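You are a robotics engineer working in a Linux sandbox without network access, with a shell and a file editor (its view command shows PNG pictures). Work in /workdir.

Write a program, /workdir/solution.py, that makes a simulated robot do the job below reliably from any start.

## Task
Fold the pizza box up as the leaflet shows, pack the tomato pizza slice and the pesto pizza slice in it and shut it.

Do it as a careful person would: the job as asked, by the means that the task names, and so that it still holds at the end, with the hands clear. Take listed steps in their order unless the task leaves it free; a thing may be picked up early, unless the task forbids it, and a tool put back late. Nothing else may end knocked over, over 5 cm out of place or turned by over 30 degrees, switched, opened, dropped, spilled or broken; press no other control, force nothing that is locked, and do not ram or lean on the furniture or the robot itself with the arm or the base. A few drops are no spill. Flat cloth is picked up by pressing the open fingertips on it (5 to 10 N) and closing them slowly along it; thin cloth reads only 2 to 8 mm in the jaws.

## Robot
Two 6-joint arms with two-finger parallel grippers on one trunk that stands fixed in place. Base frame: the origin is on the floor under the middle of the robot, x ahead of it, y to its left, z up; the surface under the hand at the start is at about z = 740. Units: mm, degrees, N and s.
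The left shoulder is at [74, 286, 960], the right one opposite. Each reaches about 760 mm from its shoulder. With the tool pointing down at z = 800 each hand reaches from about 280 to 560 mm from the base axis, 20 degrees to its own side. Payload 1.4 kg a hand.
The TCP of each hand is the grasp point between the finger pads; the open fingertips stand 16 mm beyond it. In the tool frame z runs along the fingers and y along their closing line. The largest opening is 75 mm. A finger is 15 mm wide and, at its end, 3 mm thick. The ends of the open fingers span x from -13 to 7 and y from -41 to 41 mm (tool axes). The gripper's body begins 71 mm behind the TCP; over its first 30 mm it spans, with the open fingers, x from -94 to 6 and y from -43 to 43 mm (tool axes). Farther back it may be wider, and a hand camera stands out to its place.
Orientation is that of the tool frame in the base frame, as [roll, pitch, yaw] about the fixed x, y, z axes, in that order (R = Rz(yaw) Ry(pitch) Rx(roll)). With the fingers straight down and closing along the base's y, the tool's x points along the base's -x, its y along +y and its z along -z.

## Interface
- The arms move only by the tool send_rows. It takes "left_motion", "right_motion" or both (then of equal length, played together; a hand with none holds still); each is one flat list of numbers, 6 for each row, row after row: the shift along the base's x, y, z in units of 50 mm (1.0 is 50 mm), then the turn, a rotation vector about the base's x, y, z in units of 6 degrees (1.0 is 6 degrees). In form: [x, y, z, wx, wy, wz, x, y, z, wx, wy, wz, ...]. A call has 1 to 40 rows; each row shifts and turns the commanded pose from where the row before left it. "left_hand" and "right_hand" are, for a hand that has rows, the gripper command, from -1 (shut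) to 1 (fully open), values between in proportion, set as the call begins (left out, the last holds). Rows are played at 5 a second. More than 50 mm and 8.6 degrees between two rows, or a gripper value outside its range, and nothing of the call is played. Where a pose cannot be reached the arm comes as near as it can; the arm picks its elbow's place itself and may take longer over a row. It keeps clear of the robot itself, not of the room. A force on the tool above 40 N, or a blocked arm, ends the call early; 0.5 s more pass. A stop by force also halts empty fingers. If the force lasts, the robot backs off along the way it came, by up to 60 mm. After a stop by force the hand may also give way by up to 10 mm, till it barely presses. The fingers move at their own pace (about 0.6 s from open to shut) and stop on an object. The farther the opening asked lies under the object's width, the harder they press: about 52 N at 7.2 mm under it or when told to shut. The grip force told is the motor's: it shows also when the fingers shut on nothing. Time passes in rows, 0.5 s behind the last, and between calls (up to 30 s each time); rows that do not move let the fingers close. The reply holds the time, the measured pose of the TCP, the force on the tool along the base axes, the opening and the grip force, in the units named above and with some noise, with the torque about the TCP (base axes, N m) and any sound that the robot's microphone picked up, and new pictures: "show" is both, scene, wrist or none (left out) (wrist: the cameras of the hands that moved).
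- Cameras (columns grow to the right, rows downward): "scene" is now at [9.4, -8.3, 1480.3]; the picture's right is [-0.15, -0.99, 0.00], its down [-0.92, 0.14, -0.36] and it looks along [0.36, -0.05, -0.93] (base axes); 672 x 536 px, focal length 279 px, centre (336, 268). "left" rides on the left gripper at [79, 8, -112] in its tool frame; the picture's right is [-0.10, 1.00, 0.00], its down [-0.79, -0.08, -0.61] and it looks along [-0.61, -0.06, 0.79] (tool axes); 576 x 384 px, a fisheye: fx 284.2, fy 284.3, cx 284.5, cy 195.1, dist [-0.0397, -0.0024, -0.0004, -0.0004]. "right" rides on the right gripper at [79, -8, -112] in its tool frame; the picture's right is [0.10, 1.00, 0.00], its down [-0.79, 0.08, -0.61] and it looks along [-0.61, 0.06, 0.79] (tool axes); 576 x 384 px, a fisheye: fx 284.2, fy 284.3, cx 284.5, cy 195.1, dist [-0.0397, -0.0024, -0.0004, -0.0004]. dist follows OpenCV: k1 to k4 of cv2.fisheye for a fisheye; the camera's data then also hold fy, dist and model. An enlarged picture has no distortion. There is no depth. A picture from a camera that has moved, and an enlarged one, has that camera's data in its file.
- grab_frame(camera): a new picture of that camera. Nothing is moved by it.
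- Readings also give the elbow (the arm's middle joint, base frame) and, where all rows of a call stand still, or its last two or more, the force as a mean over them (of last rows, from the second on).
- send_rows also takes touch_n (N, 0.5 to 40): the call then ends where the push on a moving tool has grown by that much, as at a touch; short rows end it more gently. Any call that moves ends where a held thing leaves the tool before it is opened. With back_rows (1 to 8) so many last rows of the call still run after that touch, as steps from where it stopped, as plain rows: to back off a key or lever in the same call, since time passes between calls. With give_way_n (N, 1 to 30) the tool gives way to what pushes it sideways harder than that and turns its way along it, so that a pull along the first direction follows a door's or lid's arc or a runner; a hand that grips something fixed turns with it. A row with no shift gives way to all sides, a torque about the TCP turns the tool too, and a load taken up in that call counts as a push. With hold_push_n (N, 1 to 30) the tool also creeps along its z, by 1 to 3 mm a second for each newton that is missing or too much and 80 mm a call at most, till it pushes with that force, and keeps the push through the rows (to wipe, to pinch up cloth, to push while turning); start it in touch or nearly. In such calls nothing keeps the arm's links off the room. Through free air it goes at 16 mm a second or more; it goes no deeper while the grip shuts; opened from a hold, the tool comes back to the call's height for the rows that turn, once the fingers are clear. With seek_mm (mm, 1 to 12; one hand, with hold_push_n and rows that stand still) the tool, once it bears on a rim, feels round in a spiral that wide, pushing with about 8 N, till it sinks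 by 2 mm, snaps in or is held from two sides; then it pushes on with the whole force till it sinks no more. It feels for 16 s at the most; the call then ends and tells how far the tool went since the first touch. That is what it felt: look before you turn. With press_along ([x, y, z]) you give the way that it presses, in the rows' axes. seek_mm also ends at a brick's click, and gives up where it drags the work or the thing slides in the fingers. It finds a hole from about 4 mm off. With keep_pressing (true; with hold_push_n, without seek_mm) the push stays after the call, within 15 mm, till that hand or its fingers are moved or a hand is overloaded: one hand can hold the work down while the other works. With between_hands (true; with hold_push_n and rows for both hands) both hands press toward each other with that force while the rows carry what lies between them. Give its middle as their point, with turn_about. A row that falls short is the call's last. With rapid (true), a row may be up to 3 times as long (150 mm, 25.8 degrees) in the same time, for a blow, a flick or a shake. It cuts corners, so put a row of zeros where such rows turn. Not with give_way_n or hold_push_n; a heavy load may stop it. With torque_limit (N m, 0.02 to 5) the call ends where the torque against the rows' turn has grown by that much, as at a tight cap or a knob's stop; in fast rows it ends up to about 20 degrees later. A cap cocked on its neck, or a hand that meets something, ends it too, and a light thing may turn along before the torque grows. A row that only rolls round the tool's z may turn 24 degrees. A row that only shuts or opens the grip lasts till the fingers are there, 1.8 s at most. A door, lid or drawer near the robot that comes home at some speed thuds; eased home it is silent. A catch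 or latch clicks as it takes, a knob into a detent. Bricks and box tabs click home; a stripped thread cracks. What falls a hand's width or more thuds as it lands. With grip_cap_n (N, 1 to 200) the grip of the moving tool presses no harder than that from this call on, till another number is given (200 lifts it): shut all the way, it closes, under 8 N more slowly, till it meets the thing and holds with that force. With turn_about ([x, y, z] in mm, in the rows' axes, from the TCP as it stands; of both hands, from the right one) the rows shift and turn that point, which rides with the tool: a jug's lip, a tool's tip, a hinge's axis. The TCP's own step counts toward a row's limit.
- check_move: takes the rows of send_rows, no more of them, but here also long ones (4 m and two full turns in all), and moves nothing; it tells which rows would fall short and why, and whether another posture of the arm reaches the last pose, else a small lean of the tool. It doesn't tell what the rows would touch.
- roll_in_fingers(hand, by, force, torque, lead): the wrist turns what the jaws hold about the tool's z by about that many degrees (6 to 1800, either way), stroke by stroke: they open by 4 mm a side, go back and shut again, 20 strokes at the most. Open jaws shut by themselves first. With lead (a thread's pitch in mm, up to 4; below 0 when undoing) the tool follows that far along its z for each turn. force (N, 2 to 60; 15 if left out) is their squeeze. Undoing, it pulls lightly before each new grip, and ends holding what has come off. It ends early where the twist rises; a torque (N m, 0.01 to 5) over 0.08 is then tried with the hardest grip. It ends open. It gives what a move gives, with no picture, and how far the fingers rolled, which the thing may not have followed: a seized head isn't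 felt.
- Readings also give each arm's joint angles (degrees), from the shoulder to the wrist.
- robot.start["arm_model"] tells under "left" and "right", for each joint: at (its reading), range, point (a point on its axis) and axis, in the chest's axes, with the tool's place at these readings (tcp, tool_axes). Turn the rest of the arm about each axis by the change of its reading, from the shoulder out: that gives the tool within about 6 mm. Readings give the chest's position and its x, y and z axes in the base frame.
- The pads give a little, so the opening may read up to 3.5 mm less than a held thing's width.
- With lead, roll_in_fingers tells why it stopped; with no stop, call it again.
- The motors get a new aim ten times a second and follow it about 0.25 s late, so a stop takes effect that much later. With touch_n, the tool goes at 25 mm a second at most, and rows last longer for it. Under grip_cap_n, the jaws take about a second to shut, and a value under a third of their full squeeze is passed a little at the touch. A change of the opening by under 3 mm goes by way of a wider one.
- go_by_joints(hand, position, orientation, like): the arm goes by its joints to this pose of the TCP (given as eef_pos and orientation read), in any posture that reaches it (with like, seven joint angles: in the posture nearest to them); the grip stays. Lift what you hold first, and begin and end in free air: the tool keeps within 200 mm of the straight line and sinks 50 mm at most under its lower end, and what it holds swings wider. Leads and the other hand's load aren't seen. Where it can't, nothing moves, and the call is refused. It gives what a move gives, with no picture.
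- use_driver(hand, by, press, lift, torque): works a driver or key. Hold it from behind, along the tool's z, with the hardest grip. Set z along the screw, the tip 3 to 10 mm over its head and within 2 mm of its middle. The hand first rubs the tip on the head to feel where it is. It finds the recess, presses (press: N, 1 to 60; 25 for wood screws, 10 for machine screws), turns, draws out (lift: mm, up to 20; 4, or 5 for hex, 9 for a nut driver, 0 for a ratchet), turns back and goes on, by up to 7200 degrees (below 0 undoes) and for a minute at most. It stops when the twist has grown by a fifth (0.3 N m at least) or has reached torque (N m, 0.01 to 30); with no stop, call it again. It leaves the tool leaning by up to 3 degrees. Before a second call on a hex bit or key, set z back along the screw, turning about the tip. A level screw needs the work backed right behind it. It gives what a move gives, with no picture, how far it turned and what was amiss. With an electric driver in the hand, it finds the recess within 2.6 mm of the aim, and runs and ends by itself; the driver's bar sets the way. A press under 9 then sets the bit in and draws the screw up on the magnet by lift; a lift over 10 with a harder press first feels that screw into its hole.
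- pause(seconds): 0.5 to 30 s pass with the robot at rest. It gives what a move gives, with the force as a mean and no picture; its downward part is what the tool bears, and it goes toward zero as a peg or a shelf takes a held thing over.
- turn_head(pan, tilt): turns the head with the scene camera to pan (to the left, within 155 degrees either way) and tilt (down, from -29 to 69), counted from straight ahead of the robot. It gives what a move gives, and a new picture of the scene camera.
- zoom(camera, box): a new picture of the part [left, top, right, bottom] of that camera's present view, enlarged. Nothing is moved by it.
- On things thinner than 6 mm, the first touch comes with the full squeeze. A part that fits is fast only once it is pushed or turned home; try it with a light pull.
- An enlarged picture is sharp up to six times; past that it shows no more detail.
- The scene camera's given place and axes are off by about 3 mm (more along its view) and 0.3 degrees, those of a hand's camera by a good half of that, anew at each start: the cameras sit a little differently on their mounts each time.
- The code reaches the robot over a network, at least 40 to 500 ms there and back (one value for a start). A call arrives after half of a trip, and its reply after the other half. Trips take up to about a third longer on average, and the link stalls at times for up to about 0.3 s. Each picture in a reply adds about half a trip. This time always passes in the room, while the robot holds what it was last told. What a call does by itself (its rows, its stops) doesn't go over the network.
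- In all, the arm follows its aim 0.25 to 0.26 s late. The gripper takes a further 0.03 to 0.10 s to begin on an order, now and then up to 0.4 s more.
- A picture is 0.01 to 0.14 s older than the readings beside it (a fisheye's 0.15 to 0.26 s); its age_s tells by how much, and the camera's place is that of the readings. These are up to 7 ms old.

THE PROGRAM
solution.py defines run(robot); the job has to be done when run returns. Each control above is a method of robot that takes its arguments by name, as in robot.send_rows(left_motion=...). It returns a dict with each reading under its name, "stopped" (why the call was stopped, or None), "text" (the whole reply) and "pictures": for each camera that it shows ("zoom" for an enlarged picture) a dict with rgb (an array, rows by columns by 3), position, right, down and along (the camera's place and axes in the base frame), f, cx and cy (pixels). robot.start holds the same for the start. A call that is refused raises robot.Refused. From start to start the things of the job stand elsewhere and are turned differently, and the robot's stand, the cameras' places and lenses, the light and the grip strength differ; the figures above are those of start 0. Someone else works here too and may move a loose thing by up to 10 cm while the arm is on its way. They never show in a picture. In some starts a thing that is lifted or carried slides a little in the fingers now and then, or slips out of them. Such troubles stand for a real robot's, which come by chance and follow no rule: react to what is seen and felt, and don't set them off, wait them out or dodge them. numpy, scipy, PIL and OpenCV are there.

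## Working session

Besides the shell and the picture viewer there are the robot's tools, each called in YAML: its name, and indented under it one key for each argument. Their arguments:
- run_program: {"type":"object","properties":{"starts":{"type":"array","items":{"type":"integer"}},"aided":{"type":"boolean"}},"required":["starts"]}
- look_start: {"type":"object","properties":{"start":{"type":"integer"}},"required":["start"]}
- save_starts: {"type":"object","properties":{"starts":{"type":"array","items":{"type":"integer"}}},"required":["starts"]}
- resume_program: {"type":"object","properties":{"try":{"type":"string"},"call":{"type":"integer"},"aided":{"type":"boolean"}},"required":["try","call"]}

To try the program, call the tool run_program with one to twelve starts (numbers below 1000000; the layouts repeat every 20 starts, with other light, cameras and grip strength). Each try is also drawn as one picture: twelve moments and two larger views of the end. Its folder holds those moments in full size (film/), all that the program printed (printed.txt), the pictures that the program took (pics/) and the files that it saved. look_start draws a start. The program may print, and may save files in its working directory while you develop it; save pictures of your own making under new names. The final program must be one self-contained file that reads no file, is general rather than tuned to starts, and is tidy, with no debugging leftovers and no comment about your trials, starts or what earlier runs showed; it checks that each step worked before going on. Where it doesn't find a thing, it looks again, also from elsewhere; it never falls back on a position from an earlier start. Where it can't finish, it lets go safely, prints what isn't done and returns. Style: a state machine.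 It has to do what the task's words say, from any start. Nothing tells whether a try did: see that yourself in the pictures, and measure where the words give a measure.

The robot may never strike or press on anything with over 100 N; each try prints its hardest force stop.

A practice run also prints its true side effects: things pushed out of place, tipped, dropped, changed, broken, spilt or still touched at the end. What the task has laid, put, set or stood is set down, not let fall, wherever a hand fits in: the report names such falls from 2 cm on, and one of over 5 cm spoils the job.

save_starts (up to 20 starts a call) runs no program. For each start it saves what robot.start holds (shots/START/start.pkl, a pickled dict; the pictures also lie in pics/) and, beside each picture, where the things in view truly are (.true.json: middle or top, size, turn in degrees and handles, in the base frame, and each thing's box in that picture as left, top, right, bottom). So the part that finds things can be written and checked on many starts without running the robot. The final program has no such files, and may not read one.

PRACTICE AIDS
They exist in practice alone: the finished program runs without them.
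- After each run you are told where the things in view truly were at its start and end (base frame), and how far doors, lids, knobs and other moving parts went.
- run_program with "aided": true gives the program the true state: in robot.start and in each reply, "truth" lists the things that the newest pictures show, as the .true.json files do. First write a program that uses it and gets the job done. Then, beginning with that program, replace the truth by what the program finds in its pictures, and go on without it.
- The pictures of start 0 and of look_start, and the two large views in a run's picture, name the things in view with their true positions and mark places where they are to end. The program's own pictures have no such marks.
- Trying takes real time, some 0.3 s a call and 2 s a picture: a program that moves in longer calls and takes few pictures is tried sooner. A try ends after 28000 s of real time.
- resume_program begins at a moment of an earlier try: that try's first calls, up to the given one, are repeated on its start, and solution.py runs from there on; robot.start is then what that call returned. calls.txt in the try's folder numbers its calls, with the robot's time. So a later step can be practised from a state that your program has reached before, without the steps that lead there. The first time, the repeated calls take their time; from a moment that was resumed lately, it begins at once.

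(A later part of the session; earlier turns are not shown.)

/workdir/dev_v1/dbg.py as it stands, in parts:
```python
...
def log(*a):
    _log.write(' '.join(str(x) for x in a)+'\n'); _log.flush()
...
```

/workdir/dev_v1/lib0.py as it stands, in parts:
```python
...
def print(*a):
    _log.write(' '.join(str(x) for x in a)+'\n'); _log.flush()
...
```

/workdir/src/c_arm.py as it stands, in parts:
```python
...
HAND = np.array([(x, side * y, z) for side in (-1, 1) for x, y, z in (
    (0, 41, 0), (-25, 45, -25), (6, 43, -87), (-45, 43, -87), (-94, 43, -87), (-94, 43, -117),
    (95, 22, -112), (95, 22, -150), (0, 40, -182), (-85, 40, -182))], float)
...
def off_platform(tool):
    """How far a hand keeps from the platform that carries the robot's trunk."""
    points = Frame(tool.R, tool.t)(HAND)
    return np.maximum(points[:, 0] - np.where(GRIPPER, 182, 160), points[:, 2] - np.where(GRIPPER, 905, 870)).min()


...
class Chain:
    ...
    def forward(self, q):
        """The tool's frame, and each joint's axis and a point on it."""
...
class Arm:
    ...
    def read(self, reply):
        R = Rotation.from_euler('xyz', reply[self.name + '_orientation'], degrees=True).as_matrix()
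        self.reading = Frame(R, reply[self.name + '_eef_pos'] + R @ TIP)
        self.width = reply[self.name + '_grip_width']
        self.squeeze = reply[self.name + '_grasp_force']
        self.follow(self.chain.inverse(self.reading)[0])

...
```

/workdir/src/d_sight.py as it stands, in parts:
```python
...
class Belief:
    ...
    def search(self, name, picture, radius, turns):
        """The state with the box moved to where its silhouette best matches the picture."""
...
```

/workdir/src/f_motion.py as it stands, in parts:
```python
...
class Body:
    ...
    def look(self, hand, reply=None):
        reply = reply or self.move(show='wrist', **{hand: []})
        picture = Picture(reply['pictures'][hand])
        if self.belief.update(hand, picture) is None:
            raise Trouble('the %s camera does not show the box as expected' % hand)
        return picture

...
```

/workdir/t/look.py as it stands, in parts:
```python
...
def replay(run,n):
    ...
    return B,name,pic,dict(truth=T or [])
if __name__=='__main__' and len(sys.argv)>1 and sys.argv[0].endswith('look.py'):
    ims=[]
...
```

```bash
cd /workdir; sh V 070_start6 24 56; diff src_v2/h_folds.py src/h_folds.py
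```

```text
24 stroke:1310 l[-85   4  30] w75.0 g0 F[1 0 3] T(355,121,0,1,0) side-=30
25 stroke:1311 l[-91   1  46] w75.0 g0 F[0 0 2] T(355,121,0,1,0) side-=30
   LOOK left 144/159 d(6,-1,-1) 
   ARRANGE 'left', -1, 0) at [361.1 119.7  -0.1] 0.0s
26 travel:1041 l[-86   2  47] w75.0 g0 F[ 0  0 -1] T(355,121,0,1,0) side-=30
   LOOK left 142/158 d(5,-1,-1) 
27 stroke:1302 l[-87   2  11] w75.0 g0 F[0 0 1] T(355,121,0,1,0) side-=30
   LOOK left 99/121 d(5,-1,-1) 
28 draw_up:1334 l[-84   3  -1] w75.0 g0 F[ -3   0 -11] T(355,121,0,1,0) side-=30
29 draw_up:1335 l[-83   2  -1] w72.0 g8 F[ -1  -1 -16] T(355,120,0,1,0) side-=31
30 draw_up:1339 l[-82   2  -1] w72.0 g8 F[  0  -1 -17] T(355,120,0,1,0) side-=31
31 draw_up:1342 l[-80   3  -1] w69.7 g13 F[  3  -1 -22] T(355,120,0,1,0) side-=31
32 draw_up:1345 l[-74   3   5] w60.6 g8 F[  2  -1 -20] T(355,120,0,1,0) side-=63
33 draw_up:1345 l[-63   2   4] w37.1 g0 F[  4  -1 -18] T(355,120,0,1,0) side-=107
34 draw_up:1350 l[-55   4   1] w23.0 g6 F[  6  -1 -19] T(356,120,0,1,0) side-=137
35 draw_up:1352 l[-55   4   2] w22.8 g5 F[  5  -1 -16] T(356,120,0,1,0) side-=136
36 draw_up:1353 l[-55   4   2] w22.6 g4 F[  5  -1 -16] T(357,120,0,1,0) side-=137
37 draw_up:1355 l[-68   3   9] w47.7 g0 F[ 2  0 -2] T(358,120,0,1,0) side-=86
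38 stroke:1310 l[-68   3  23] w47.6 g0 F[1 0 3] T(359,121,0,1,0) side-=81
39 stroke:1311 l[-86   2  48] w74.6 g0 F[0 0 2] T(359,121,0,1,0) side-=81
   LOOK left 129/149 d(4,-1,-1) 
   ARRANGE 'left', 1, 0) at [363.1 120.2   0.1] 0.0s
40 travel:1041 l[89  1 46] w74.6 g0 F[0 0 0] T(359,121,0,1,0) side-=81
   LOOK left 138/151 d(2,-1,0) 
41 stroke:1302 l[89  3  9] w74.6 g0 F[0 0 0] T(359,121,0,1,0) side-=81
   LOOK left 113/122 d(2,-1,0) 
42 draw_up:1334 l[88  3 -4] w74.5 g0 F[  1   0 -12] T(359,121,0,1,0) side-=81
43 draw_up:1335 l[88  2 -5] w63.4 g4 F[  0   0 -16] T(361,121,0,1,0) side-=81
44 draw_up:1339 l[85  0 -5] w59.2 g2 F[ -2   0 -17] T(361,120,0,1,0) side-=81
45 draw_up:1342 l[82  1 -6] w58.6 g13 F[ -3   0 -21] T(361,120,0,1,0) side-=81
46 draw_up:1345 l[80  3  1] w57.2 g15 F[ -2   0 -20] T(361,120,0,1,0) side+=20 side-=81
47 draw_up:1345 l[75  4  5] w55.3 g11 F[ -4   0 -19] T(361,120,0,1,0) side+=36 side-=81
48 draw_up:1355 l[89  1 13] w74.8 g0 F[-2  0 -1] T(359,121,0,1,0) side+=13 side-=81
49 stroke:1310 l[87  3 25] w74.9 g0 F[-1 -1  2] T(358,121,0,1,0) side+=13 side-=81
50 stroke:1311 l[89  2 46] w74.9 g0 F[-1  0  2] T(358,121,0,1,0) side+=13 side-=81
   LOOK left 137/149 d(2,-0,-0) 
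   ARRANGE 'left', 1, 0) at [360.1 120.9   1. ] 0.0s
51 travel:1041 l[88  1 46] w74.9 g0 F[0 0 1] T(358,121,0,1,0) side+=13 side-=81
   LOOK left 140/151 d(3,1,-1) 
52 stroke:1302 l[87  1  9] w74.9 g0 F[0 0 1] T(358,121,0,1,0) side+=13 side-=81
   LOOK left 99/120 d(3,0,-0) 
53 draw_up:1334 l[79  0 -4] w74.6 g0 F[  1   0 -13] T(358,121,0,1,0) side+=13 side-=81
54 draw_up:1335 l[83 -1 -4] w57.8 g6 F[ -1   0 -16] T(358,121,0,1,0) side+=15 side-=81
55 draw_up:1339 l[79 -2 -4] w57.8 g3 F[ -2   0 -16] T(357,121,0,1,0) side+=16 side-=81
56 draw_up:1342 l[77 -2 -6] w57.5 g15 F[ -3   0 -21] T(357,121,0,1,0) side+=16 side-=81
4a5
> SPARE = 5
67,68c68,69
<             if angle >= least:
<                 return
---
>             if name in self.belief.finished or angle >= least:
>                 return self.belief.finish(name) if goal else None
73a75,85
>     def stance(self, name):
>         return stance(LENGTH[name.strip('+-')], self.tilt(name))
> 
>     def stroke_role(self, name, along=0):
>         inner, roll = self.stance(name)
>         push, crease = vec(-STROKE_PULL, 0, -STROKE_PRESS), self.crease(name, along)
>         return {g: [placed(crease, pose) for pose in (
>             g.astride(inner, 40, STROKE_ROLL, 0, push, 1.4), g.astride(inner, OPEN, roll, 0, push),
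>             g.astride(inner + SPARE, OPEN, roll, 8), g.astride(inner + SPARE, OPEN, roll, 45))]
>             for g in grasps(HANDS, -10, 10)}
> 
76,81c88,92
<         length = LENGTH[name.strip('+-')]
<         inner, roll = stance(length, self.tilt(name))
<         push = vec(-STROKE_PULL, 0, -STROKE_PRESS)
<         grasp = self.arrange({g: [placed(self.crease(name, along), pose) for pose in (
<             g.astride(inner, 40, STROKE_ROLL, 0, push, 1.4), g.astride(inner, OPEN, roll, 0, push),
<             g.astride(inner, OPEN, roll, 45))] for g in grasps(HANDS, -10, 10)})
---
>         def hover(height):
>             inner, roll = self.stance(name)
>             return placed(self.crease(name, along), grasp.astride(inner + SPARE, OPEN, roll, height))
> 
>         grasp = self.arrange(self.stroke_role(name, along))
83,87c94,96
<         self.approach(hand, placed(self.crease(name, along), grasp.astride(inner, OPEN, roll, 45)), OPEN)
<         inner, roll = stance(length, self.tilt(name))
<         self.look(hand, self.do(hand, self.belief.box * self.crease(name, along),
<                                 grasp.astride(inner, OPEN, roll, 8), step=12, still=2, show='wrist'))
<         site, angle = self.belief.box * self.crease(name, along), self.tilt(name)
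---
>         self.approach(hand, hover(45), OPEN)
>         self.look(hand, self.do(hand, self.belief.box, hover(8), step=12, still=2, show='wrist'))
>         angle = self.tilt(name)
89c98
<             bent = self.draw_up(grasp, site, length, angle, goal, hold)
---
>             bent = self.draw_up(name, grasp, self.belief.box * self.crease(name, along), goal, hold)
93,95c102,104
<         here = self.here(hand, site)
<         self.do(hand, site, raised(here, 4), raised(here, 14), step=12)
<         reply = self.do(hand, site, grasp.astride(inner, OPEN, roll, 45), width=OPEN, step=12, still=2, show='wrist')
---
>         here = self.here(hand)
>         self.do(hand, HOME, raised(here, 4), raised(here, 14), step=12)
>         reply = self.do(hand, self.belief.box, hover(45), width=OPEN, step=12, still=2, show='wrist')
105c114
<     def draw_up(self, grasp, site, length, angle, goal, hold):
---
>     def draw_up(self, name, grasp, site, goal, hold):
108c117
<         inner, roll = stance(length, angle)
---
>         length, angle, (inner, roll) = LENGTH[name.strip('+-')], self.tilt(name), self.stance(name)
115c124,127
<         self.do(hand, site, grasp.astride(inner, OPEN, roll, -1), pressing(OPEN, 0.7, 0.6 if low else 1, 0), step=5)
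---
>         way_down = [grasp.astride(inner + SPARE, OPEN, roll, 4)]
>         inner += SPARE * (angle < 10)
>         way_down += [grasp.astride(inner, OPEN, roll, height) for height in (3, -1)]
>         self.do(hand, site, *way_down, pressing(OPEN, 0.7, 0.6 if low else 1, 0), step=5)
135d146
<         self.do(hand, site, pressing(arm.width, 0.5, 1, 0), step=8)
137c148
<         self.do(hand, site, pressing(width, 0.2, 1, 0), width=width, cap=200, step=6)
---
>         self.do(hand, site, pressing(width, 0.4, 1, 0), pressing(width, 0.2, 1, 0), width=width, cap=200, step=8)
165c176
<         self.belief.expect(name, 87, 3)
---
>         self.belief.finish(name, 87)
177c188
<         self.do('left', self.belief.box * middle, holder.astride(0, 0, 20, -1), holder.astride(0, 0, 20, 0, -Z * 20))
---
>         self.press_down('left', self.belief.box * middle, holder.astride(0, 0, 20), 20)
222,223c233,234
<         for name in ('front', 'top', 'inner'):
<             self.belief.expect(name, 90, 1)
---
>         for name in ('front', 'top', 'inner', 'side-', 'side+'):
>             self.belief.finish(name, 89)
```

```bash
cd /workdir; cat > t/strokes.py <<'E'
import re,sys,numpy as np
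for run in sys.argv[1:]:
    L=[l for l in open('/workdir/runs/%s/verb.txt'%run) if l[0].isdigit()]
    names={int(l.split()[0]):l.split()[2]+' '+''.join(l.split('(')[1].split(')')[0].replace("'",'').split())[0:1]+''.join(l.split('(')[1].split(')')[0].split()[1:]) for l in open('/workdir/runs/%s/log.txt'%run) if ' stroke ' in l and l[0].isdigit()}
    grp=[];cur=[]
    for l in L:
        if 'draw_up' in l or (cur and 'stroke' in l): cur.append(l)
        elif cur: grp.append(cur);cur=[]
    print(run)
    for g in grp:
        n=int(g[-1].split()[0]); nm=names.get(n)
        if not nm or nm.startswith('top'): continue
        c=nm.split()[0]; out=[];p0=None
        for l in g:
            m=re.search(r'[lr]\[ *(-?\d+) +(-?\d+) +(-?\d+)\] w([\d.]+) g(\d+) F\[ *(-?\d+) +(-?\d+) +(-?\d+)\]',l); T=re.search(r'T\((-?\d+),(-?\d+)',l)
            if not m or not T: continue
            p=np.array([int(T[1]),int(T[2])]); p0=p if p0 is None else p0
            a=re.search(re.escape(c)+r'=(-?\d+)',l); out.append('%d/%s/%s%s'%(float(m[4]),m[5],a[1] if a else 0,' s%d'%np.linalg.norm(p-p0) if np.linalg.norm(p-p0)>3 else ''))
        z=re.search(r'[lr]\[ *(-?\d+) +(-?\d+) +(-?\d+)\]',g[2])[3]
        print(' ',n,nm,'z'+z,' | '.join(out[3:-2]),'=>',out[-1])
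E
python3 t/strokes.py 070_start1 070_start6 070_start2 070_start14 070_start8 070_start7
```

```text
070_start1
  14 side- l-1,0 z-7 61/10/0 | 60/11/18 | 56/10/35 | 74/0/11 => 74/0/11
  25 side- l-1,0 z-5 68/13/12 | 62/10/44 | 53/6/62 | 74/0/29 s7 => 74/0/29 s8
  39 side- l-1,0 z-4 69/9/30 | 59/7/60 | 41/6/70 s9 | 24/17/66 s25 | 22/14/69 s25 | 22/12/69 s25 | 47/0/36 s34 => 75/0/36 s34
  54 side- l-1,0 z-2 69/9/36 | 64/9/53 | 42/3/68 s11 | 29/9/63 s23 | 28/7/63 s29 | 28/7/63 s31 | 37/0/32 s36 | 51/0/32 s40 => 74/0/32 s41
  73 side- l-1,10 z-4 66/10/35 | 51/8/68 | 23/0/108 | 38/1/73 s21 => 75/0/54 s32
  94 side- l-1,0 z1 41/10/97 | 38/9/116 | 29/7/137 | 29/5/138 | 29/6/138 | 28/4/138 | 53/0/88 => 74/0/82
  105 side+ l1,0 z-8 62/15/0 s3 | 61/9/20 s3 | 58/9/36 s3 | 74/0/13 => 74/0/13
  116 side+ l1,0 z-6 63/14/14 | 58/9/44 | 29/0/25 s21 | 44/0/24 s21 => 74/0/24 s24
  128 side+ l1,10 z-3 70/11/25 | 63/10/54 | 53/6/79 | 74/0/40 => 74/0/40
  140 side+ l1,0 z-5 44/9/88 | 41/9/110 | 31/7/136 | 23/0/91 s14 | 38/0/74 s26 => 75/0/74 s36
070_start6
  14 side- l-1,0 z-1 61/12/0 s5 | 59/13/19 s5 | 57/13/36 s4 | 75/0/13 s4 => 75/0/13 s4
  25 side- l-1,0 z-2 69/14/13 | 63/10/46 | 55/5/64 | 74/0/30 => 75/0/30 s3
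  39 side- l-1,0 z-1 69/13/31 | 60/8/63 | 37/0/107 | 23/6/137 | 22/5/136 | 22/4/137 | 47/0/86 s3 => 74/0/81 s4
  50 side+ l1,0 z-5 58/13/0 | 57/15/20 | 55/11/36 | 74/0/13 => 74/0/13
  61 side+ l1,0 z-4 57/15/16 | 53/13/43 | 49/8/59 | 74/0/26 s5 => 75/0/26 s6
  72 side+ l1,0 z-3 67/12/28 | 59/10/57 | 49/3/83 | 73/0/43 => 74/0/43
  86 side+ l1,0 z-2 41/14/91 | 39/8/109 | 30/9/135 | 24/5/140 | 24/5/140 | 24/5/140 | 48/0/88 s6 => 75/0/84 s10
070_start2
  14 side- l-1,0 z0 58/10/0 s6 | 57/12/17 s6 | 54/12/34 s6 | 74/0/11 s5 => 75/0/11 s5
  25 side- l-1,0 z-1 68/13/11 s3 | 63/14/42 | 55/7/61 | 74/0/27 s3 => 74/0/27 s3
  36 side- l-1,0 z0 68/9/28 | 60/8/58 | 46/5/78 s3 | 71/0/38 s8 => 74/0/38 s8
  50 side- l-1,0 z0 40/11/87 | 36/9/113 | 29/9/136 | 24/7/141 | 24/6/141 | 24/5/141 | 48/0/89 => 74/0/84
  68 side+ l1,0 z-4 57/11/0 | 56/13/20 | 54/10/35 | 75/0/12 => 75/0/12
  79 side+ l1,0 z-2 58/14/15 | 54/10/43 | 45/4/51 s7 | 70/0/26 s20 => 74/0/26 s20
  93 side+ l1,0 z-2 70/11/27 | 63/8/56 | 31/5/120 | 21/7/136 | 22/6/136 | 21/5/136 | 46/0/84 s8 => 74/0/81 s11
070_start14
  14 side- l1,0 z-1 54/9/0 s6 | 53/12/19 s5 | 40/0/8 s5 | 65/0/8 s5 => 74/0/8 s5
  25 side- l1,0 z-2 61/13/10 s5 | 59/11/30 s4 | 54/10/47 s4 | 75/0/19 s4 => 75/0/19
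  36 side- l1,0 z-1 66/12/21 | 60/10/47 | 40/7/56 s14 | 65/0/31 s23 => 75/0/31 s24
  50 side- l1,0 z-2 66/11/33 | 56/6/65 | 22/5/134 | 22/2/135 | 22/2/135 | 22/2/135 | 47/0/84 => 75/0/80
  72 side- l-1,0 z5 41/11/136 | 40/10/137 | 34/9/140 | 32/7/143 | 32/6/143 | 32/6/143 | 57/0/94 => 75/0/85
  83 side+ l1,0 z-5 61/14/0 s3 | 60/15/20 s3 | 58/12/36 s3 | 75/0/13 => 75/0/13
  94 side+ l1,0 z-4 71/9/14 | 67/13/41 | 60/7/62 | 74/0/28 s5 => 74/0/28 s6
  108 side+ l1,0 z-4 65/9/31 | 56/9/61 | 42/0/92 | 22/5/134 | 22/3/134 | 22/3/134 s4 | 47/0/82 s11 => 74/0/80 s14
070_start8
  14 side+ l1,0 z-3 63/12/0 s3 | 62/12/20 s3 | 59/11/37 s3 | 74/0/14 s3 => 74/0/14 s3
  25 side+ l1,0 z-3 69/13/14 | 64/12/46 | 56/8/66 | 74/0/31 => 74/0/31
  39 side+ l1,0 z-2 70/8/32 | 60/8/66 | 27/8/135 | 23/8/137 | 23/5/137 | 23/4/137 s3 | 48/0/84 s5 => 75/0/82 s6
  58 side- r1,-10 z-2 61/11/0 s6 | 59/12/17 s6 | 40/0/6 s6 | 65/0/6 s6 => 75/0/6 s6
  69 side- r1,-10 z-4 64/13/6 s5 | 63/12/24 s4 | 59/11/42 s4 | 74/0/17 => 74/0/17
  80 side- r1,-10 z-3 57/12/19 | 53/12/42 | 48/10/59 | 73/0/26 => 73/0/26
070_start7
  13 side+ r-1,0 z-4 67/13/0 | 48/0/0 | 73/0/0 => 73/0/0
  24 side+ r-1,0 z-4 64/10/0 | 62/12/19 | 40/0/6 | 65/0/6 => 75/0/6
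  35 side+ r-1,0 z-5 62/9/6 s3 | 60/10/26 s3 | 56/10/44 s3 | 74/0/17 => 75/0/17
  46 side+ r-1,0 z-3 69/13/17 | 63/10/45 | 57/8/64 | 74/0/29 => 75/0/29
  57 side+ r-1,0 z-2 70/11/29 | 61/8/61 | 46/0/92 | 70/0/46 => 74/0/46 s3
  71 side+ r-1,-10 z-1 43/12/92 | 39/9/114 | 31/4/135 | 25/5/141 | 25/7/141 | 25/6/141 | 50/0/89 => 74/0/84 s7
```

```bash
cd /workdir; sh V 070_start2 312 324 's/T(\([^)]*\)).*/T(\1)/'; grep -A6 -E "^ *(NOTE )?3(1[89]|2[0-4])" runs/070_start2/log.txt | head -12 | cut -c1-220; sh V 070_start8 80 94 's/T(\([^)]*\)).*/T(\1)/';  grep -E "NOTE|TROUBLE" runs/070_start8/log.txt | head -8 | cut -c1-220; head -c 1500 runs/070_start8/calls.txt; cat dev/off.py
```

```text
312 press_front:1431 r[  1 -79  46] w66.2 g0 F[0 0 0] T(351,117,0,11,0)
313 press_front:1431 r[  0 -80  45] w66.2 g0 F[0 0 0] T(351,117,0,11,0)
314 press_front:1433 r[ -2 -80  39] w66.0 g0 F[  0   0 -10] T(351,117,0,11,0)
315 press_front:1433 r[ -2 -81  38] w65.9 g0 F[  0   0 -19] T(351,117,0,11,0)
316 press_front:1436 r[ -1 -81  40] w66.2 g0 F[ 0  0 -1] T(351,117,0,11,0)
317 press_front:1437 r[ -2 -80  70] w66.2 g0 F[0 1 1] T(351,117,0,11,0)
318 travel:1041 T(351,117,0,11,0)
   ARRANGE 'left', -1, -10) at [358.5 123.   10.6] 2.7s
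319 travel:1041 l[-79 210  46] w74.9 g0 F[ 0  1 -1] T(351,117,0,11,0)
   LOOK left 170/171 d(7,4,-0) inner 89/94
320 stroke:1302 l[-81 211   9] w74.9 g0 F[ 0  1 -2] T(351,117,0,11,0)
   LOOK left 154/154 d(7,4,-0) inner 89/94
321 draw_up:1334 l[-83 210   0] w74.8 g0 F[ -1   0 -17] T(351,117,0,11,0)
322 stroke:1308 l[-83 210   0] w74.8 g0 F[ 0  1 -3] T(351,117,0,11,0)
323 let_go:1779 l[-83 210   1] w74.8 g0 F[ 0  1 -3] T(351,117,0,11,0)
324 let_go:1779 l[-83 210   1] w74.8 g0 F[ 0  1 -3] T(351,117,0,11,0)
  NOTE 321 left hand out of reach, approached as far as the arm can: row 9 (row 9: the arm would meet the robot's body; short by 4.0 mm and 1.0 degrees)
  NOTE 322 left hand out of reach, approached as far as the arm can: row 1 (row 1: the arm would meet the robot's body; short by 7.0 mm and 1.0 degrees)
322 TROUBLE in lid_edges ['lid_edges:1827', 'fold:1277', 'stroke:1308'] the arm fell short of a pose
  NOTE 323 left hand out of reach, approached as far as the arm can: row 1 (row 1: the arm would meet the robot's body; short by 3.0 mm and 1.0 degrees)
323 TROUBLE in recover ['recover:1784', 'let_go:1779'] the arm fell short of a pose
  NOTE 324 left hand out of reach, approached as far as the arm can: row 1 (row 1: the arm would meet the robot's body; short by 3.0 mm and 1.0 degrees)
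324 TROUBLE in recover ['recover:1784', 'let_go:1779'] the arm fell short of a pose
  NOTE 325 left hand out of reach, approached as far as the arm can: row 1 (row 1: the arm would meet the robot's body; short by 3.0 mm and 1.0 degrees)
325 TROUBLE in recover ['recover:1784', 'let_go:1779'] the arm fell short of a pose
  NOTE 326 left hand out of reach, approached as far as the arm can: row 1 (row 1: the arm would meet the robot's body; short by 4.0 mm and 1.0 degrees)
326 TROUBLE in recover ['recover:1784', 'let_go:1779'] the arm fell short of a pose
  NOTE 327 left hand out of reach, approached as far as the arm can: row 1 (row 1: the arm would meet the robot's body; short by 4.0 mm and 1.0 degrees)
80 stroke:1311 r[-91  -1  46] w73.5 g0 F[ 0 -1  3] T(337,101,0,-11,0)
   LOOK right 161/162 d(12,-3,0) 
81 travel:1041 T(337,101,0,-11,0)
   ARRANGE 'left', -1, 0) at [349.3  98.4 -10.8] 4.4s
82 travel:1041 l[-88  -1  48] w75.0 g0 F[ 0  0 -2] T(337,101,0,-11,0)
   LOOK left 115/130 d(6,-0,1) 
83 stroke:1302 l[-89   1  11] w75.0 g0 F[ 0  0 -2] T(337,101,0,-11,0)
   LOOK left 94/105 d(6,-1,0) 
84 draw_up:1334 l[-88   1  -1] w75.0 g0 F[ -2   0 -12] T(337,101,0,-11,0)
85 stroke:1308 l[-88   1  -1] w75.0 g0 F[ 0  1 -5] T(337,101,0,-11,0)
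86 let_go:1779 l[-87   0  -1] w75.0 g0 F[ 0  1 -4] T(337,101,0,-11,0)
87 let_go:1780 l[-87   0  -1] w75.0 g0 F[ 0  0 -5] T(337,101,0,-11,0)
88 let_go:1781 l[-98   4  55] w75.0 g0 F[1 0 4] T(337,101,0,-11,0)
89 travel:1037 l[-90   1  59] w75.0 g0 F[0 0 1] T(337,101,0,-11,0)
90 travel:1041 T(337,101,0,-11,0)
91 views:1052 T(337,101,0,-11,0)
   LOOK scene 307/325 d(2,-2,-0) 
   ARRANGE 'left', -1, -10) at [339.4  98.8 -11. ] 0.0s
92 travel:1041 l[-90   3  63] w75.0 g0 F[ 2  2 -8] T(337,101,0,-11,0)
93 let_go:1779 l[-90   3  64] w75.0 g0 F[ 0 -1  2] T(337,101,0,-11,0)
94 let_go:1780 l[-90   3  64] w75.0 g0 F[ 0 -1  2] T(337,101,0,-11,0)
  NOTE 84 left hand out of reach, approached as far as the arm can: row 11 (row 11: the arm would meet the robot's body; short by 3.0 mm and 1.0 degrees)
  NOTE 85 left hand out of reach, approached as far as the arm can: row 1 (row 1: the arm would meet the robot's body; short by 8.0 mm and 1.0 degrees)
85 TROUBLE in side_walls ['side_walls:1806', 'fold:1277', 'stroke:1308'] the arm fell short of a pose
  NOTE 92 left hand out of reach, approached as far as the arm can: row 28 (row 28: the arm would meet the robot's body; short by 15.0 mm and 0.0 degrees)
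92 TROUBLE in side_walls ['stroke:1301', 'approach:1071', 'travel:1041'] the arm fell short of a pose
  NOTE 101 left hand out of reach, approached as far as the arm can: row 11 (row 11: the arm would meet the robot's body; short by 5.0 mm and 1.0 degrees)
  NOTE 102 left hand out of reach, approached as far as the arm can: row 1 (row 1: the arm would meet the robot's body; short by 7.0 mm and 1.0 degrees)
102 TROUBLE in side_walls ['side_walls:1806', 'fold:1277', 'stroke:1308'] the arm fell short of a pose
1 3.2 s send_rows
2 5.7 s send_rows
3 7.2 s turn_head
4 13.9 s send_rows
5 16.3 s send_rows
6 18.9 s send_rows
7 20.8 s send_rows
8 22.0 s send_rows
9 24.0 s send_rows
10 26.0 s send_rows
11 28.0 s send_rows
12 30.5 s send_rows
13 32.0 s send_rows
14 34.1 s send_rows
15 36.7 s send_rows
16 39.1 s send_rows
17 42.1 s send_rows
18 44.0 s send_rows
19 45.3 s send_rows
20 47.2 s send_rows
21 49.1 s send_rows
22 50.6 s send_rows
23 53.2 s send_rows
24 54.9 s send_rows
25 57.2 s send_rows
26 59.7 s send_rows
27 62.2 s send_rows
28 65.5 s send_rows
29 67.4 s send_rows
30 68.7 s send_rows
31 70.9 s send_rows
32 72.7 s send_rows
33 75.4 s send_rows
34 77.9 s send_rows
35 79.8 s send_rows
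36 100.8 s pause
37 103.3 s send_rows
38 104.8 s send_rows
39 107.1 s send_rows
40 109.7 s send_rows
41 112.2 s send_rows
42 114.0 s send_rows
43 119.1 s send_rows
44 120.6 s send_rows
45 122.7 s send_rows
46 123.8 s send_rows
47 130.0 s send_rows
48 137.7 s send_rows
49 140.1 s send_rows
50 144.7 s send_rows
51 146.6 s send_rows
52 147.7 s send_rows
53 149.7 s send_rows
54 151.8 s send_rows
55 153.9 s send_rows
56 157.1 s send_rows
57 158.8 s send_rows
58 160.8 s send_rows
59 163.3 s send_rows
60 165.6 s send_rows
61 169.8 s send_rows
62 171.7 s send_rows
63 173.4 s send_rows
64 175.5 s send_rows
65 177.5 s send_rows
66 179.5 s send_rows
67 182.7 s send_rows
68 184.4 s send_rows
69 186.5 s send_rows
70 189.1 s send_rows
71 191.3 s send_rows
72 196.0 s send_rows
73 198.7 s send_rows
74 200.7 s send_roimport glob,os,json,sys,time
CHECKPOINT=None
exec(''.join(open(f).read()+'\n' for f in sorted(glob.glob('/workdir/src/*.py'))))
os.chdir('/tmp'); exec(open('/workdir/dev/dbg.py').read()); os.chdir('/workdir')
from PIL import Image
def loadpic(f):
    d=json.load(open(f[:-4]+'.json')); d['rgb']=np.array(Image.open(f).convert('RGB')); return d
```

```bash
cd /workdir; cat dev/map.py | head -50; cat > t/pl.py <<'E'
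exec(open('/workdir/t/look.py').read().split("if __name__")[0])
for run,n in (('070_start8',83),('070_start2',320)):
    B,name,pic,T=replay(run,n); a=B.arms[name]
    tool,axes,pts=a.chain.forward(a.q); print(run,a.q,'\n tip',tool.t,'\n R',tool.R.round(2).tolist(),'\n',pts,'wrist',tool(a.chain.wrist_in_tool),a.chain.wrist_in_tool, off_platform(tool)); print(tool(HAND).round())
E
cd t; python3 pl.py
```

```text
import sys; sys.path.insert(0,'/workdir')
from rect import *
ims=[]
for i in range(20):
    c=load(f'shots/{i}/pics/000_scene')
    s=0.36
    a=rectify(c,(0,0),0,(-50,950),(-550,800),s,740)[:,:,::-1].copy()
    px=lambda x,y:(int((800-y)*s),int((950-x)*s))
    for x in range(0,900,100):
        for y in range(-500,800,100): cv2.circle(a,px(x,y),2 if y else 3,(0,0,255) if x%300==0 else (255,0,0),-1)
    for y in(300,-300): cv2.circle(a,px(60,y),int(500*s),(0,255,255),1)
    cv2.putText(a,str(i),(5,25),0,0.9,(0,0,255),2)
    ims.append(a)
cv2.imwrite('/tmp/a.png',np.vstack([np.hstack(ims[r*4:r*4+4]) for r in range(5)]))
070_start8 [ 51.5  23.7 129.3  27.2  90.7 -51.1] 
 tip [252.  117.6 755. ] 
 R [[0.22, 0.98, 0.01], [0.98, -0.22, 0.01], [0.01, 0.01, -1.0]] 
 [[  60.   300.   919.2]
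 [  72.4  284.4  960.1]
 [ 138.6  201.3 1201.8]
 [ 241.2   72.4 1010.7]
 [ 265.6   41.7  936.6]
 [ 241.2   73.   901.4]] wrist [241.   72.6 936.8] [ -44.    -0.  -182.3] 6.632966254981
[[212. 126. 755.]
 [202. 103. 779.]
 [211. 132. 842.]
 [200.  82. 841.]
 [189.  34. 841.]
 [189.  34. 871.]
 [250. 214. 868.]
 [250. 213. 906.]
 [212. 124. 937.]
 [193.  41. 936.]
 [292. 109. 755.]
 [290.  83. 780.]
 [295. 113. 842.]
 [283.  63. 842.]
 [273.  16. 841.]
 [273.  15. 871.]
 [293. 204. 868.]
 [293. 204. 906.]
 [290. 107. 937.]
 [271.  24. 936.]]
070_start2 [ 19.1  13.8 152.4  19.5  99.  -59.2] 
 tip [226.1 312.1 748.1] 
 R [[-0.19, 0.98, -0.04], [0.96, 0.2, 0.18], [0.18, -0.01, -0.98]] 
 [[  60.   300.   919. ]
 [  78.9  293.5  959.9]
 [ 138.3  272.8 1216.3]
 [ 248.8  234.6  992.8]
 [ 279.   224.1  915.2]
 [ 240.4  243.4  884.4]] wrist [241.9 237.  919.1] [ -43.9   -0.  -182.3] 3.85377306819683
[[186. 304. 748.]
 [188. 275. 768.]
 [186. 294. 835.]
 [196. 245. 826.]
 [205. 197. 817.]
 [207. 192. 846.]
 [191. 379. 876.]
 [192. 372. 913.]
 [194. 272. 927.]
 [210. 190. 912.]
 [266. 320. 748.]
 [276. 292. 768.]
 [271. 311. 834.]
 [280. 261. 825.]
 [290. 214. 816.]
 [291. 209. 846.]
 [234. 388. 876.]
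 [236. 381. 913.]
 [273. 287. 927.]
 [289. 205. 911.]]
```

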